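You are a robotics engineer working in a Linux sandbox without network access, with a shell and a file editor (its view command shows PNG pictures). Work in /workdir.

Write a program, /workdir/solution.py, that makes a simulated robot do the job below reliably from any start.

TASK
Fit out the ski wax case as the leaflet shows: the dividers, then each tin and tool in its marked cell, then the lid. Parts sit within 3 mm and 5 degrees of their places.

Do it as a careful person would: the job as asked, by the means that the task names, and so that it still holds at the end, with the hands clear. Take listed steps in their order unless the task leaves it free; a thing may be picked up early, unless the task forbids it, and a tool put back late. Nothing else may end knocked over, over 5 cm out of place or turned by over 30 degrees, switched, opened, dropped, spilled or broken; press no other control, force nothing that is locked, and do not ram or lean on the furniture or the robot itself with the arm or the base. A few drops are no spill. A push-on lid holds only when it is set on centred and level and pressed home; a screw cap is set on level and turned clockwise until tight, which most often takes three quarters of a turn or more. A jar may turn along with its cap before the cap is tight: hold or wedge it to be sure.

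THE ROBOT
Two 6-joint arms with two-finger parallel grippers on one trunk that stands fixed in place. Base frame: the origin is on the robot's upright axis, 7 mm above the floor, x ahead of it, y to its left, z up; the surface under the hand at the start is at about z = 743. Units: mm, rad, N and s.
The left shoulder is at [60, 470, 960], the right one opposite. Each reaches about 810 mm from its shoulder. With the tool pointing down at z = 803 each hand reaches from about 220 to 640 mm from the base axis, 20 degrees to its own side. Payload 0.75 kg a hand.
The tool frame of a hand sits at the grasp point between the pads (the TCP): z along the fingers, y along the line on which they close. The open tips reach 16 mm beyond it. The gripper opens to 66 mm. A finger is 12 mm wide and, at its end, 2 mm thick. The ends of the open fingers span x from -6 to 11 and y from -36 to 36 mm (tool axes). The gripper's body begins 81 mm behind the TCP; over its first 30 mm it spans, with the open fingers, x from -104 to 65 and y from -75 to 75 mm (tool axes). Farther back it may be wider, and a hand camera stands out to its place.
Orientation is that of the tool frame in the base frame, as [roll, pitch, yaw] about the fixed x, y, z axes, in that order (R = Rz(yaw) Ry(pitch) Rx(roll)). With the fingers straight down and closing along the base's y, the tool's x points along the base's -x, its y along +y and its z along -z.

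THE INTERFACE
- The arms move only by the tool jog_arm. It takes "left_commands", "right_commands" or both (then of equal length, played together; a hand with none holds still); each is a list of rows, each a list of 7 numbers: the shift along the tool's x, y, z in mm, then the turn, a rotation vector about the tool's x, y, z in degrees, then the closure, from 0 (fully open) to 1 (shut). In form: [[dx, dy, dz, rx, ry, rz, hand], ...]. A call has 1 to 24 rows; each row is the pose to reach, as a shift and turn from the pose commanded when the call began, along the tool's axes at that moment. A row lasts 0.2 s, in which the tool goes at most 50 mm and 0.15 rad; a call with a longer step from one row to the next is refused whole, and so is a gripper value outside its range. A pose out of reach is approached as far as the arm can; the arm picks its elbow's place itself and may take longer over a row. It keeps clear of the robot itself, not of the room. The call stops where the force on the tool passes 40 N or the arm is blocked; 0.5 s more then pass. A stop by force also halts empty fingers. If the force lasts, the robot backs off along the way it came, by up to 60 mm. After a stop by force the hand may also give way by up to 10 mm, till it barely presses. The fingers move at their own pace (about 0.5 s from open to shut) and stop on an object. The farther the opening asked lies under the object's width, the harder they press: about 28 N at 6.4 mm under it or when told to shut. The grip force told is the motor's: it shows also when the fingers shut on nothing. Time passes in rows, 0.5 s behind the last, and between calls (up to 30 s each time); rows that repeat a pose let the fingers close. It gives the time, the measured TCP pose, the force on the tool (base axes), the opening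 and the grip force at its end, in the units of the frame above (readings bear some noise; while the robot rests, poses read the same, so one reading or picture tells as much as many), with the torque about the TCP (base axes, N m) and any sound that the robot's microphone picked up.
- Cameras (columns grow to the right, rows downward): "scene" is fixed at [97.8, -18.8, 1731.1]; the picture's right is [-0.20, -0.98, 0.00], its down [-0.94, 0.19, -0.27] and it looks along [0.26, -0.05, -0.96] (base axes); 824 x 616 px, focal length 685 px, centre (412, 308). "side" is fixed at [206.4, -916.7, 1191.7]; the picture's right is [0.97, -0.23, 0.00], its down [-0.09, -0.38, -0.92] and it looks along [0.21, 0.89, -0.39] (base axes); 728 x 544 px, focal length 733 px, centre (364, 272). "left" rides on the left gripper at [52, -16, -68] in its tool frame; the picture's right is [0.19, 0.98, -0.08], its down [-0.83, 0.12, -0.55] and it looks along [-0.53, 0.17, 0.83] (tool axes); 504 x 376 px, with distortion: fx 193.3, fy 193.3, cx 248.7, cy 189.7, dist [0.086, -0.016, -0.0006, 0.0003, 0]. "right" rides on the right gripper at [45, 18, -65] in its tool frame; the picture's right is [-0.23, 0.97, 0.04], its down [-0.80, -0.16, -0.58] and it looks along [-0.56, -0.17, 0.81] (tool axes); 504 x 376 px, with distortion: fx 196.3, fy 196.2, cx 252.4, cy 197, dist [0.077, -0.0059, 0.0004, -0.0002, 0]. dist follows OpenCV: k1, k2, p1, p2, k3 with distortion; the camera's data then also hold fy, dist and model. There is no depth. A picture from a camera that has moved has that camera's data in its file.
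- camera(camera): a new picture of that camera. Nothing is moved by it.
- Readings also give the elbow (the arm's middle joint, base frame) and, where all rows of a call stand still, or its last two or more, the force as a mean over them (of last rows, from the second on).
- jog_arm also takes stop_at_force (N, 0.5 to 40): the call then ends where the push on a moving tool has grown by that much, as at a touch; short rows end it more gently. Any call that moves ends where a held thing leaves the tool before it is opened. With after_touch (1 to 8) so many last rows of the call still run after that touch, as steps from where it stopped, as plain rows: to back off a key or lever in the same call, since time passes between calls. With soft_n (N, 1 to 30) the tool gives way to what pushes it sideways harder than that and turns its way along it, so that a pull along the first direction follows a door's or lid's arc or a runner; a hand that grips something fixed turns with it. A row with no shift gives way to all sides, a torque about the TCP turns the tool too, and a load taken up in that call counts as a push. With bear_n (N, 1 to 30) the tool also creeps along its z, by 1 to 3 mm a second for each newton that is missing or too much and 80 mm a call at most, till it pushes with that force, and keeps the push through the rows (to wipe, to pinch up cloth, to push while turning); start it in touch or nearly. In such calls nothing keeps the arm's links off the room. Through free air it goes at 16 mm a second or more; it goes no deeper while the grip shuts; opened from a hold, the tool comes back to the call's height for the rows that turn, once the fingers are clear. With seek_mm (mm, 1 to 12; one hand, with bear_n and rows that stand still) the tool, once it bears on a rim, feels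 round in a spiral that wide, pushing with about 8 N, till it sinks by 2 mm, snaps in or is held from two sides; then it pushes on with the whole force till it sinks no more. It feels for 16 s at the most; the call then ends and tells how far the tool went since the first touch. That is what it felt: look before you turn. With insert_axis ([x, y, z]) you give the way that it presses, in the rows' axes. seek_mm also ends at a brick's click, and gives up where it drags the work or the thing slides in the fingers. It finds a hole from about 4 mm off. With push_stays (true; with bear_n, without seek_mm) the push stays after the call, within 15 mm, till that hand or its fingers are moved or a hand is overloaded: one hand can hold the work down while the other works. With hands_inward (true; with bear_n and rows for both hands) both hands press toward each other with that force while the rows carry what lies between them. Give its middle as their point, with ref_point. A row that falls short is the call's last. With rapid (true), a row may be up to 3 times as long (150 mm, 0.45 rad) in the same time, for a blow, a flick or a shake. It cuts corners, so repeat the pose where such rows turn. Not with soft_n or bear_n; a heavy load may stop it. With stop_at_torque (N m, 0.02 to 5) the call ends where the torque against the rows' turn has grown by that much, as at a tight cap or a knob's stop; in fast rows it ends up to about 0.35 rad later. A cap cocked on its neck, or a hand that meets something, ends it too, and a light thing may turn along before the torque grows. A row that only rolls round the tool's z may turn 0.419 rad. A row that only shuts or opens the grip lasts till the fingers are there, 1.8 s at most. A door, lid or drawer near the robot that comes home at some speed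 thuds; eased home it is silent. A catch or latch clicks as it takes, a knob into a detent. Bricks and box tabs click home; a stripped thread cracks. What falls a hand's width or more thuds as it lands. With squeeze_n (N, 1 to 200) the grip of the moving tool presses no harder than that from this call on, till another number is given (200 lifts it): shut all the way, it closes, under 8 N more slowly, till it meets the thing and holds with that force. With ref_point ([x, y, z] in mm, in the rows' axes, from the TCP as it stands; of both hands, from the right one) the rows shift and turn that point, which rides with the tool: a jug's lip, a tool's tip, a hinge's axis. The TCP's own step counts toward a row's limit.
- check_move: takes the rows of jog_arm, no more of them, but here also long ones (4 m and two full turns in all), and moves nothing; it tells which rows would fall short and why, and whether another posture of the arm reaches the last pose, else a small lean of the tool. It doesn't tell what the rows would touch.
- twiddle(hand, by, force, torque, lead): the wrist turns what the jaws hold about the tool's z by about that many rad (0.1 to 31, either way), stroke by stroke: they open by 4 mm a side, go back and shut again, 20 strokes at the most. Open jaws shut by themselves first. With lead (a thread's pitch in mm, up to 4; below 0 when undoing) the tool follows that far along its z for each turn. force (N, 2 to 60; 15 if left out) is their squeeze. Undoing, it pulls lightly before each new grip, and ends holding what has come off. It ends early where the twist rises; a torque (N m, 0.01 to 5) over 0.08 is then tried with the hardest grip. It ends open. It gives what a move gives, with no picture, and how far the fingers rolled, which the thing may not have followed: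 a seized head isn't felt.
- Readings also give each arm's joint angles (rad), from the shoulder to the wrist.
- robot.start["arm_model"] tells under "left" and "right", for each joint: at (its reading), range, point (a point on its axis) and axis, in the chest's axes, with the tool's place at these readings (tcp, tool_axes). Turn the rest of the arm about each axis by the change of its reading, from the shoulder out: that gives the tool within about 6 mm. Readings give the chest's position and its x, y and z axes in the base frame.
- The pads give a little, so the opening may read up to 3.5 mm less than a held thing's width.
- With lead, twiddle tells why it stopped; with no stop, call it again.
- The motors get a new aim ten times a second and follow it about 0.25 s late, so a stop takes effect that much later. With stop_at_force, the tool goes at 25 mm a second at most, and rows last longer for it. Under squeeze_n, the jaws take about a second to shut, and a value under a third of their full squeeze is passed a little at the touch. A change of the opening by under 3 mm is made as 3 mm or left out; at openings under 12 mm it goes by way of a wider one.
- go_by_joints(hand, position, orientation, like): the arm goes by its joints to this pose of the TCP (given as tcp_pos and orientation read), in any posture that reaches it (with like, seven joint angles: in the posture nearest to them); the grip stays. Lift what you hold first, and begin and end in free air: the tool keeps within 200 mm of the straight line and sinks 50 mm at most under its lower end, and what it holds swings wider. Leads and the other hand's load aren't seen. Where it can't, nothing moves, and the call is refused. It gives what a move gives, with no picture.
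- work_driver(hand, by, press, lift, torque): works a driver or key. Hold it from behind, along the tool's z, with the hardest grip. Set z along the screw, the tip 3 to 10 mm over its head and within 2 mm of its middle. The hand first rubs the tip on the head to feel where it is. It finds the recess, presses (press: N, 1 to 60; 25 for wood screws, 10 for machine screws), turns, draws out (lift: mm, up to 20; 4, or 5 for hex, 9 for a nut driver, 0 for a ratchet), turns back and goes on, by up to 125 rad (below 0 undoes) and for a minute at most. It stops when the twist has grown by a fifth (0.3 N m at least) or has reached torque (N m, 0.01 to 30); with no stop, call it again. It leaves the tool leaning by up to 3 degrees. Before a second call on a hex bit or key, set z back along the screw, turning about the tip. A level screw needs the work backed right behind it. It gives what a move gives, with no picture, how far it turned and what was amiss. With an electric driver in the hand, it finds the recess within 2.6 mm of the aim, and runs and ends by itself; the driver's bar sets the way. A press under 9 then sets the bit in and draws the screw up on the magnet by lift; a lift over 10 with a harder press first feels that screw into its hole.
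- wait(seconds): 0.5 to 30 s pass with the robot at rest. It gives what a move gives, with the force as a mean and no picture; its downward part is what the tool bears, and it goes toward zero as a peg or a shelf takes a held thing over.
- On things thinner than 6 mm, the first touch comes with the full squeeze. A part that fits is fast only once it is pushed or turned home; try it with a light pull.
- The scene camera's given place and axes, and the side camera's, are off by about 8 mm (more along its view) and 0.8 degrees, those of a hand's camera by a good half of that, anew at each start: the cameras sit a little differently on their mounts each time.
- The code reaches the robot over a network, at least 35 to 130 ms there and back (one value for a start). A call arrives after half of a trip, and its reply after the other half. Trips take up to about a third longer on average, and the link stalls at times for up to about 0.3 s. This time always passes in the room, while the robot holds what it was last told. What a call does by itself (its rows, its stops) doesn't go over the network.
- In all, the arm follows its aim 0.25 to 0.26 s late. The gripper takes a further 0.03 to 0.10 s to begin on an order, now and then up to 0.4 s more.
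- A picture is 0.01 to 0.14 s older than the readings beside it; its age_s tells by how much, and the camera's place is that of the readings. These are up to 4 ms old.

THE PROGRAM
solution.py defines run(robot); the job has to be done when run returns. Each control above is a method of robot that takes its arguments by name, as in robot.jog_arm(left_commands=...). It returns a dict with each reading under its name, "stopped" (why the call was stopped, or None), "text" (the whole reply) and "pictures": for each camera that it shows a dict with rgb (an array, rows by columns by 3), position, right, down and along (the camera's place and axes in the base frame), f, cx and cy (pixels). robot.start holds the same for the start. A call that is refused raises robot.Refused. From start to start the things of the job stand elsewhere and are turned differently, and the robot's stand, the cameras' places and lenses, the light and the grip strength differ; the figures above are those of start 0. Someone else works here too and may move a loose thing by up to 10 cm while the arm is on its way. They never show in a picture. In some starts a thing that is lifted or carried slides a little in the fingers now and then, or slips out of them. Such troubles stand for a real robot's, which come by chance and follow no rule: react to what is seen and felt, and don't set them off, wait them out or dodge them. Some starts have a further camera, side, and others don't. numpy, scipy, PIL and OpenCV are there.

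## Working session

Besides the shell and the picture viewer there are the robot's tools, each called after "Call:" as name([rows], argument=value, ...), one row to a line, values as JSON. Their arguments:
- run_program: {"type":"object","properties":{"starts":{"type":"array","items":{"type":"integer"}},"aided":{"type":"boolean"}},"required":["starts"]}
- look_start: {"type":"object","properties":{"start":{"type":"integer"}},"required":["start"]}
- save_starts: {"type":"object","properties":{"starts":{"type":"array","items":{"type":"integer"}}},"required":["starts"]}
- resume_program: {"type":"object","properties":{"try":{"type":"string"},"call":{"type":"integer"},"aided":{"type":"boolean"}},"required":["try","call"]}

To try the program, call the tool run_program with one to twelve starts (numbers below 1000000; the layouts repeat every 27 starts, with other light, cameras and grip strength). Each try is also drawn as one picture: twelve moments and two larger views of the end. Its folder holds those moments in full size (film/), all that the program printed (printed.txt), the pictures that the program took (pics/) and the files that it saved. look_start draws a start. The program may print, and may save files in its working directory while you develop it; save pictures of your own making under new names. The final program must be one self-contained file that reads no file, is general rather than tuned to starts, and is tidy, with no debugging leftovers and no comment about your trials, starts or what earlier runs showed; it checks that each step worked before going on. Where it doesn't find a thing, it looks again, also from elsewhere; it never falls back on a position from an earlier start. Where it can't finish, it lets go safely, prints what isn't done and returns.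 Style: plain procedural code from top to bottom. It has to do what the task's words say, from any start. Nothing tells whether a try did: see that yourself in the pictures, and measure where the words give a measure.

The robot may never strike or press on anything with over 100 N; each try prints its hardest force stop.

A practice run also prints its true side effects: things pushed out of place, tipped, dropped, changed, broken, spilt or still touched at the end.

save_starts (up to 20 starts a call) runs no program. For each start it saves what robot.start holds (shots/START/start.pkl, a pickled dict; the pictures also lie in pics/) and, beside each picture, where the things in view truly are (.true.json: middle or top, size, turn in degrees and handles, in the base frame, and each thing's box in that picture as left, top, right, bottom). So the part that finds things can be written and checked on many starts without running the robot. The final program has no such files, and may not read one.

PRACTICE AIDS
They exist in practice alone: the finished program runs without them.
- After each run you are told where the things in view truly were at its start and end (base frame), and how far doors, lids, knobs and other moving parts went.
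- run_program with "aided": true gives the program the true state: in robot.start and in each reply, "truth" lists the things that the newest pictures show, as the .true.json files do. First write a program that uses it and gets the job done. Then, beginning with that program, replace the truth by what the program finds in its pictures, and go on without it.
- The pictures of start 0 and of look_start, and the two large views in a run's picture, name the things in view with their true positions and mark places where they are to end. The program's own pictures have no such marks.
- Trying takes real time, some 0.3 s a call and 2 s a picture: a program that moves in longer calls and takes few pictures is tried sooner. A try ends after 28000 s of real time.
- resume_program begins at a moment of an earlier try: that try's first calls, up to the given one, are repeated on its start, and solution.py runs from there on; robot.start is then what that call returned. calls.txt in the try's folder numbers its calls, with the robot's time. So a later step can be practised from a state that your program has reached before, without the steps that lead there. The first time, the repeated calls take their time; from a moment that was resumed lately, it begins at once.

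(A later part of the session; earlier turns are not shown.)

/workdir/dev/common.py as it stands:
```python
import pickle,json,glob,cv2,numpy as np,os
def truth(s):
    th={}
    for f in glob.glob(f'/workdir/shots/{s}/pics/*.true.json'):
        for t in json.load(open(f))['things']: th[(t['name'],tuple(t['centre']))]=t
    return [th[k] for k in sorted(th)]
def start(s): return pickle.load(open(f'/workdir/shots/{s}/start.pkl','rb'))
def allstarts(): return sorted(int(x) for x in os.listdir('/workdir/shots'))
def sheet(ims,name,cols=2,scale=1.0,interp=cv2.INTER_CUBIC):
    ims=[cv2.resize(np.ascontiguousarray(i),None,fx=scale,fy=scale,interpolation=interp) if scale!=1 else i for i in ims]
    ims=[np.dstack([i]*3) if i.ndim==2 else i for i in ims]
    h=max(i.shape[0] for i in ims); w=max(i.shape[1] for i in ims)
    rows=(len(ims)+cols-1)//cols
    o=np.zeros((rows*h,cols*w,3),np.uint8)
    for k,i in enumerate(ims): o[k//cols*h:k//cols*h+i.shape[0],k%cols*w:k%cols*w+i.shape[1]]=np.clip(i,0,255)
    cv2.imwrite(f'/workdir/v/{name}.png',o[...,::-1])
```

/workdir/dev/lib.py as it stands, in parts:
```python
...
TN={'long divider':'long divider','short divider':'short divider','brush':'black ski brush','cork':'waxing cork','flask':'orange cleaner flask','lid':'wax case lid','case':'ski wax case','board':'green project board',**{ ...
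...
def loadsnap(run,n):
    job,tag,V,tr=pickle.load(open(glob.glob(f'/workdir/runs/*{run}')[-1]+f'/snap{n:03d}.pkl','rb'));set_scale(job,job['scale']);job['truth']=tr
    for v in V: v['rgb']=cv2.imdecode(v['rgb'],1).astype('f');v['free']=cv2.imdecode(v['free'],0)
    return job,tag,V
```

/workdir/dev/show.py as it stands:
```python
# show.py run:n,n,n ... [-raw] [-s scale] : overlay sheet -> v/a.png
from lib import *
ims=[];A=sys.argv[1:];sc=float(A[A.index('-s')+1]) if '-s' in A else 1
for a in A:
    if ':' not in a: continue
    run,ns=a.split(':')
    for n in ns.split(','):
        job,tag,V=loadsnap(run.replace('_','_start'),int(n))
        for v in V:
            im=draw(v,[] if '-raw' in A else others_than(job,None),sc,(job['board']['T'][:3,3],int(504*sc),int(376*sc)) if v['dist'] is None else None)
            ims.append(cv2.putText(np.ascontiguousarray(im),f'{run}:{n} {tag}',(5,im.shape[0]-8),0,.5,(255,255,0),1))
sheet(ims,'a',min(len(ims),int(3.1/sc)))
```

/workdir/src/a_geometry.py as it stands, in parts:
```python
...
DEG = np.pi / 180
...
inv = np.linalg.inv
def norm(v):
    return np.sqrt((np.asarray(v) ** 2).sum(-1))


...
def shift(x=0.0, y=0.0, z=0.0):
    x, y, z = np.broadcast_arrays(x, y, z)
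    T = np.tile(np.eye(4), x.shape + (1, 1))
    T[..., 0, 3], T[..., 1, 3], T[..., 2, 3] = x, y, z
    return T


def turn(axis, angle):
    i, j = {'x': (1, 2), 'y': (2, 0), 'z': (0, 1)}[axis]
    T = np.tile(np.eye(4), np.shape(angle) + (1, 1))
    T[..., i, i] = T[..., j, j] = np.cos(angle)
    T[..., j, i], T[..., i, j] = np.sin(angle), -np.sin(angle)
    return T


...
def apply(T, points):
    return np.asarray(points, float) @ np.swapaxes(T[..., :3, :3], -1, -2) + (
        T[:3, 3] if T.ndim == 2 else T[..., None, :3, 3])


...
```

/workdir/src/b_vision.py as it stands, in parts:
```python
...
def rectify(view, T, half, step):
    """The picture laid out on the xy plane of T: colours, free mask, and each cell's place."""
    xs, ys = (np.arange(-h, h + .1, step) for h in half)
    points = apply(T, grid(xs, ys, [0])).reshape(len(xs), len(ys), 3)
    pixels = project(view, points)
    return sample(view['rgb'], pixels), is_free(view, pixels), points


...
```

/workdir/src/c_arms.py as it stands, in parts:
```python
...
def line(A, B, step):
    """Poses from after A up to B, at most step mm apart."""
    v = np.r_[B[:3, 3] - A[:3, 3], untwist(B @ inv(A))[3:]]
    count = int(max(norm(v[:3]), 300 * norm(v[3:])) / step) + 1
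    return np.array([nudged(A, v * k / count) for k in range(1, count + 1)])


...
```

View /workdir/v/a.png

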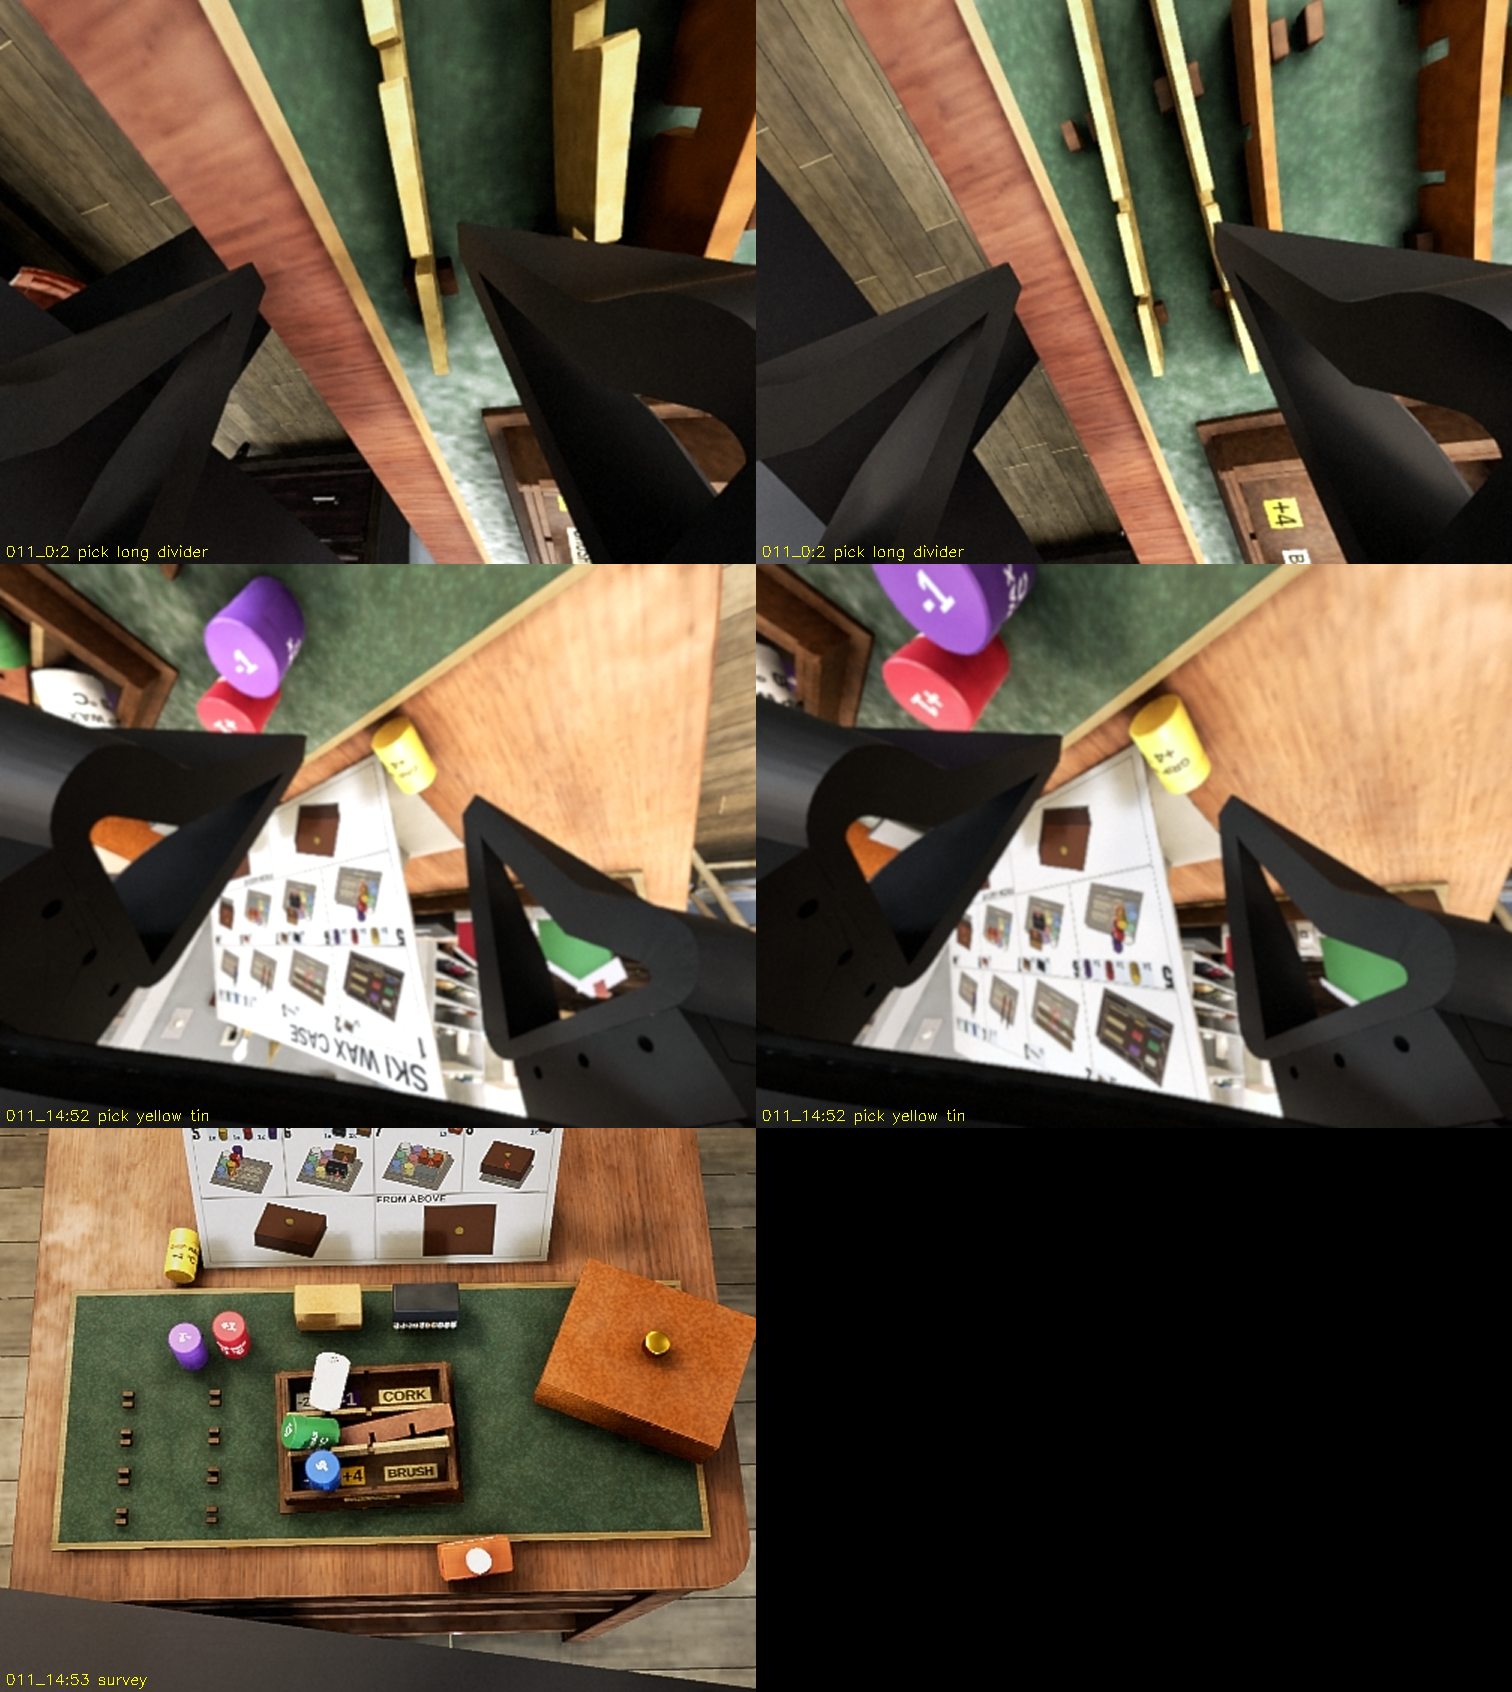

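```bash
cd /workdir && grep -E '^#|refine' runs/011_start14/log.txt | sed -n '28,75p' | grep -v lower | cut -c1-110; cd dev; python show.py 011_14:31,38,45 -raw
```

```text
#19 c178 t311 hover short divider 45
#20 c181 t313 hover short divider 30.50
#24 c216 t385 placed short divider True
  refine short divider (0.80) 0.99 0.91 [1.1 1.3 0.9] 0.33
#25 c220 t391 pick short divider True
#26 c230 t404 hover short divider 45
#27 c232 t405 hover short divider 30.50
#31 c256 t450 placed short divider True
  refine blue tin (0.90) 0.98 1.00 [2.5 3.7 -1.7] -9.79
#32 c260 t456 pick blue tin True
#33 c270 t471 hover blue tin 75
#34 c272 t473 hover blue tin 30.50
#38 c284 t484 placed blue tin True
  refine green tin (0.89) 1.00 1.00 [1.1 3.5 -0.6] -0.77
  refine white tin (0.73) 1.00 0.98 [0.4 2.6 0.8] 0.69
#39 c288 t489 pick green tin True
#40 c298 t506 hover green tin 75
#41 c300 t507 hover green tin 30.50
#44 c337 t580 placed green tin False
  refine white tin (0.89) 1.00 1.00 [1.0 1.2 1.4] 2.12
  refine yellow tin (0.33) 0.73 1.00 [11.4 7.2 -1.2] -1.36
#45 c341 t587 pick white tin True
#46 c354 t604 hover white tin 75
#47 c359 t608 hover white tin 30.50
#51 c391 t669 placed white tin True
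  refine yellow tin (0.23) 0.58 1.00 [-3.6 4.9 -0.5] -0.61
#52 c396 t678 pick yellow tin False
#53 c399 t681 survey (0.58 0.81 0.80 0.71 0.81 0.61 0.63)
#54 c400 t681 survey (0.68 0.83 0.80 0.73 0.82 0.60 0.63)
#55 c401 t681 survey (0.68 0.83 0.80 0.75 0.82 0.60 0.63)
#56 c402 t681 survey (0.68 0.83 0.82 0.73 0.82 0.61 0.63)
#57 c403 t681 survey (0.68 0.83 0.80 0.75 0.82 0.61 0.63)
#58 c404 t681 survey (0.69 0.83 0.80 0.70 0.82 0.62 0.63)
#59 c405 t681 survey (0.68 0.83 0.80 0.73 0.81 0.61 0.63)
```

View /workdir/v/a.png

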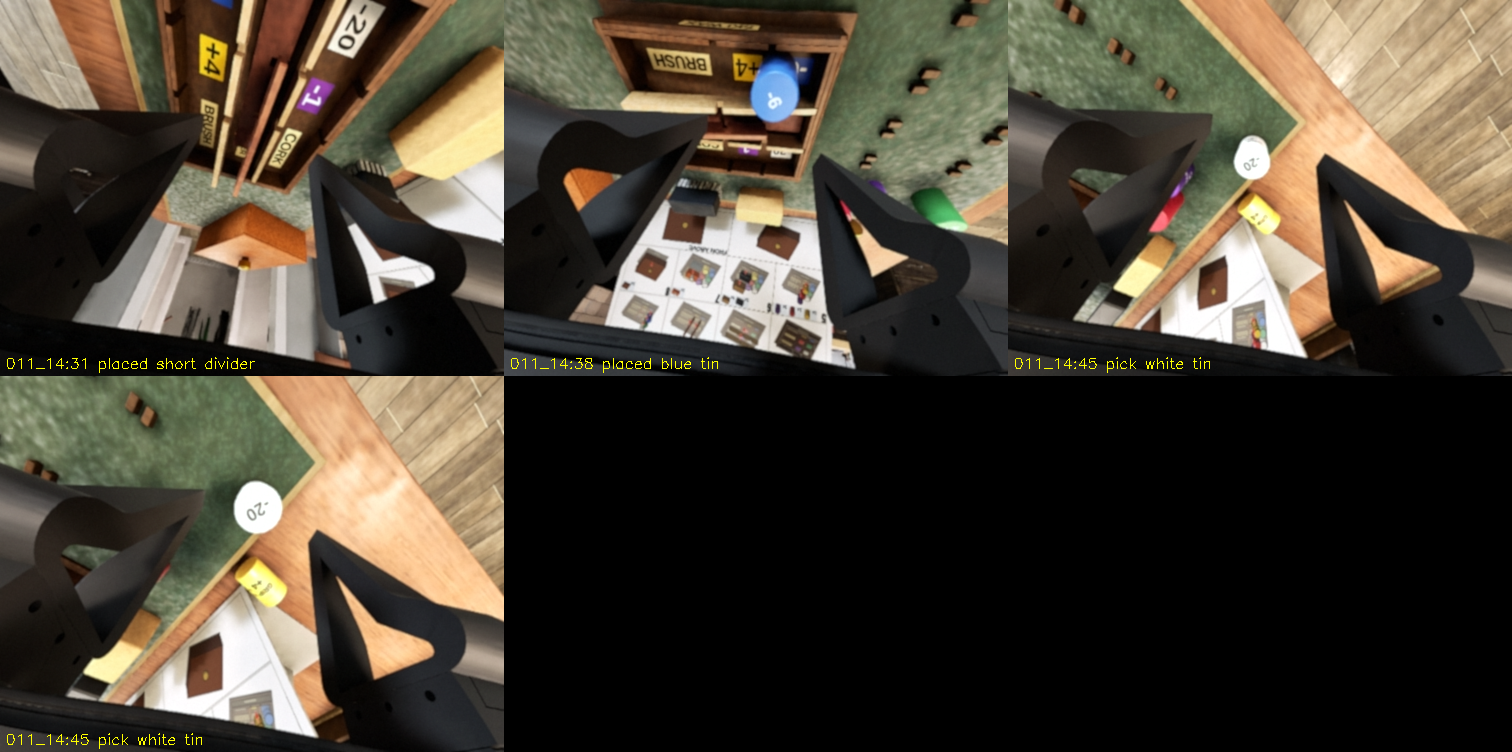

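```bash
cd /workdir/dev && cat > moved.py <<'E'
# moved.py run : when did things truly move (aided runs)
from lib import *
for run in sys.argv[1:]:
  last={}
  for f in sorted(glob.glob(glob.glob(f'/workdir/runs/*'+run.replace('_','_start'))[-1]+'/snap*.pkl')):
    job,tag,V,tr=pickle.load(open(f,'rb'))
    for t in tr or []:
        if 'divider' in t['name']: continue
        c=np.array(t['centre']);n=t['name']
        held=[a['held']['name'] for a in job['arms'] if a['held']]
        if n in last and norm(c-last[n][0])>2.5 and not any(TN[h]==n for h in held) and not any(TN[p['name']]==n and p['lifted'] for p in job['parts']): print(run,last[n][1],f[-7:-4],tag,n,c-last[n][0],t['tilt'])
        last[n]=c,f[-7:-4]
E
python moved.py 011_14 011_0; python show.py 011_14:32,39 
```

```text
011_14 006 007 lower ski wax case [3. 3. 0.] 0
011_14 012 013 lower ski wax case [ 3. -8.  0.] 0
011_14 018 019 hover short divider yellow wax tin [ 41. -14. -17.] 90
011_14 021 022 lower ski wax case [-4.  9.  0.] 0
011_14 022 023 lower ski wax case [-2.  7.  0.] 0
011_14 043 044 placed green tin ski wax case [16.  0.  0.] 0
011_14 047 048 lower ski wax case [-4.  0.  0.] 0
011_14 048 049 lower ski wax case [-3.  2.  0.] 0
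011_14 049 050 lower ski wax case [-9. -1.  0.] 0
011_0 019 020 lower ski wax case [-2.  5.  0.] 0
011_0 020 021 lower ski wax case [-2.  4.  0.] 0
011_0 022 023 pick short divider yellow wax tin [-8. 87.  0.] 0
011_0 043 044 lower ski wax case [ 9. -5.  0.] 0
011_0 058 059 hover red tin ski wax case [-10.   1.   0.] 0
011_0 063 064 pick purple tin waxing cork [0. 6. 0.] 0
011_0 064 065 hover purple tin waxing cork [-3.  0.  0.] 0
011_0 074 075 pick cork waxing cork [10. 21.  0.] 0
```

View /workdir/v/a.png

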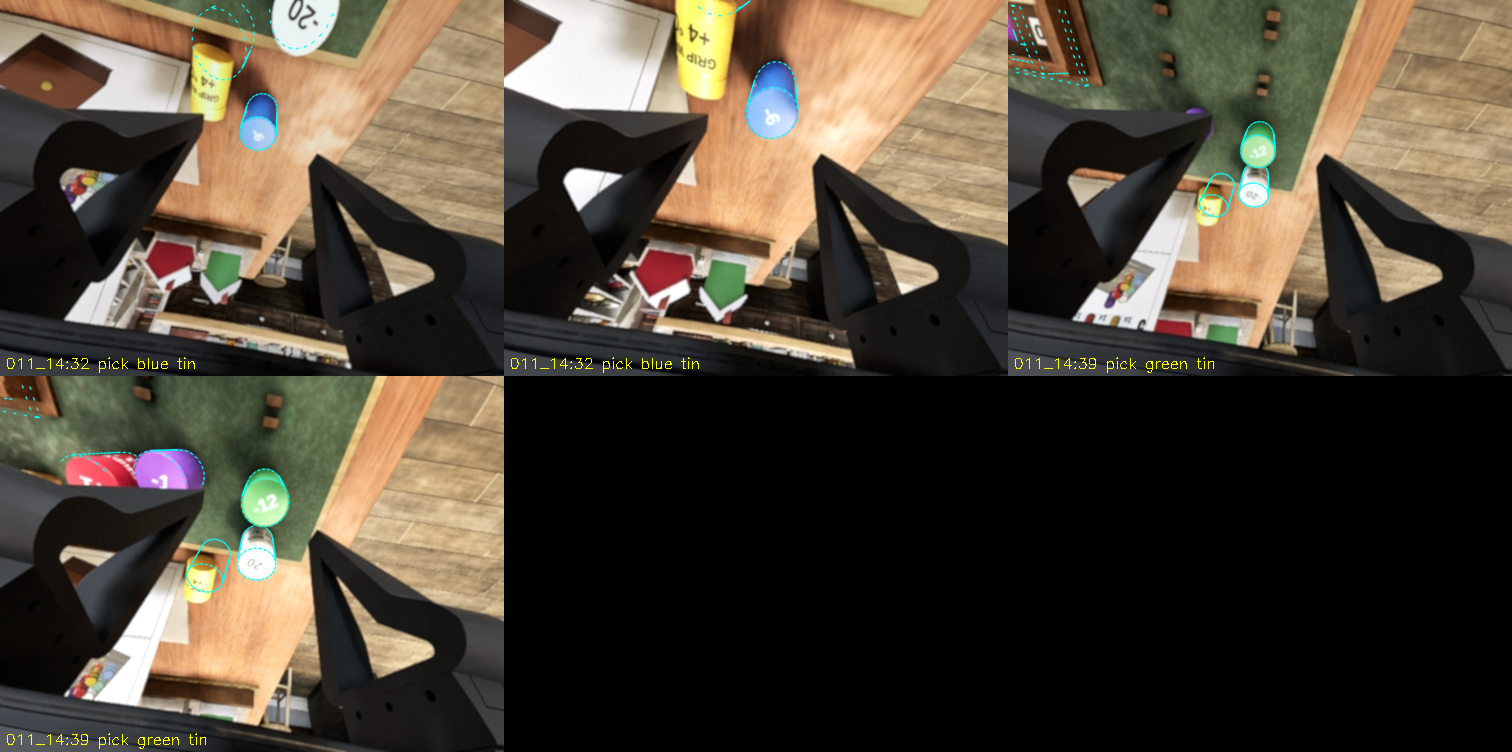

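```bash
cd /workdir
cd dev && cat > t2.py <<'E'
from lib import *
job,tag,V=loadsnap('011_start14',53)
ims=[]
for run,n in (('011_start14',53),('011_start0',24)):
    job,tag,V=loadsnap(run,n);s=job['scale']
    rgb,_,_=rectify(V[0],job['board']['T']@shift(-230*s,-40*s,4*s+9*s),(100*s,110*s),s/3)
    im=np.ascontiguousarray(rgb.astype('u1').transpose(1,0,2)[::-1])
    for x in range(-320,-139,20): cv2.line(im,((x+330)*3,0),((x+330)*3,12),(255,255,0));cv2.putText(im,str(x),((x+330)*3-15,25),0,.35,(255,255,0))
    for y in range(-140,61,20): cv2.line(im,(0,(70-y)*3),(12,(70-y)*3),(255,255,0));cv2.putText(im,str(y),(14,(70-y)*3+4),0,.35,(255,255,0))
    ims.append(im)
sheet(ims,'a',2)
for s in range(27):
    tr=truth(s);b=[t for t in tr if 'board' in t['name']][0];B=shift(*b['centre'])@turn('z',b['yaw']*DEG);k=max(b['size'])/720
    print(s,[tuple((apply(inv(B),t['centre'])[:2]/k).round().astype(int).tolist())+((t['yaw']-b['yaw']+90)%180-90,) for t in tr if 'divider' in t['name']])
E
python t2.py | tr -d ' ' | sed 's/\.0//g'
```

```text
0[(-245,-111,-8),(-235,-74,0),(-235,-49,-5),(-235,16,0)]
1[(-236,-119,0),(-220,-56,-6),(-235,-29,0),(-245,25,-8)]
2[(-234,-122,0),(-242,-89,-1),(-234,-31,0),(-234,13,0)]
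3[(-234,-120,0),(-235,-75,0),(-234,-29,0),(-243,-4,-2)]
4[(-232,-104,3),(-236,-74,0),(-235,-29,0),(-235,16,0)]
5[(-236,-119,0),(-244,-94,1),(-236,-30,-16),(-235,15,0)]
6[(-234,-120,0),(-235,-75,0),(-235,-30,0),(-246,-3,-7)]
7[(-256,-113,-18),(-235,-74,0),(-235,-29,0),(-235,15,0)]
8[(-234,-122,0),(-248,-96,-2),(-244,-18,2),(-235,14,0)]
9[(-236,-119,0),(-235,-74,0),(-235,-28,0),(-235,16,0)]
10[(-234,-120,0),(-234,-76,0),(-234,-31,0),(-242,-1,-3)]
11[(-236,-118,0),(-235,-73,0),(-238,-35,7),(-235,17,0)]
12[(-235,-122,0),(-220,-91,1),(-235,-47,-3),(-236,14,0)]
13[(-236,-118,0),(-236,-73,0),(-235,-28,0),(-237,2,-3)]
14[(-236,-120,0),(-235,-75,0),(-235,-30,0),(-235,16,0)]
15[(-236,-118,0),(-235,-74,0),(-232,-13,3),(-235,17,0)]
16[(-234,-120,0),(-235,-76,0),(-248,-35,-7),(-235,14,0)]
17[(-234,-122,0),(-234,-77,0),(-235,-32,0),(-239,-4,5)]
18[(-235,-121,0),(-235,-76,0),(-235,-31,0),(-235,14,0)]
19[(-234,-119,0),(-235,-75,0),(-235,-30,0),(-234,15,0)]
20[(-234,-120,0),(-224,-96,-3),(-235,-30,0),(-235,15,22)]
21[(-234,-120,0),(-235,-75,0),(-235,-30,0),(-240,-1,1)]
22[(-233,-122,0),(-234,-77,0),(-234,-33,-22),(-235,13,0)]
23[(-235,-118,0),(-246,-73,0),(-239,-44,0),(-241,3,1)]
24[(-235,-119,0),(-235,-75,0),(-236,-29,0),(-235,15,0)]
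25[(-235,-121,0),(-218,-67,7),(-235,-31,0),(-235,14,0)]
26[(-236,-119,0),(-235,-74,0),(-235,-29,0),(-235,16,0)]
```

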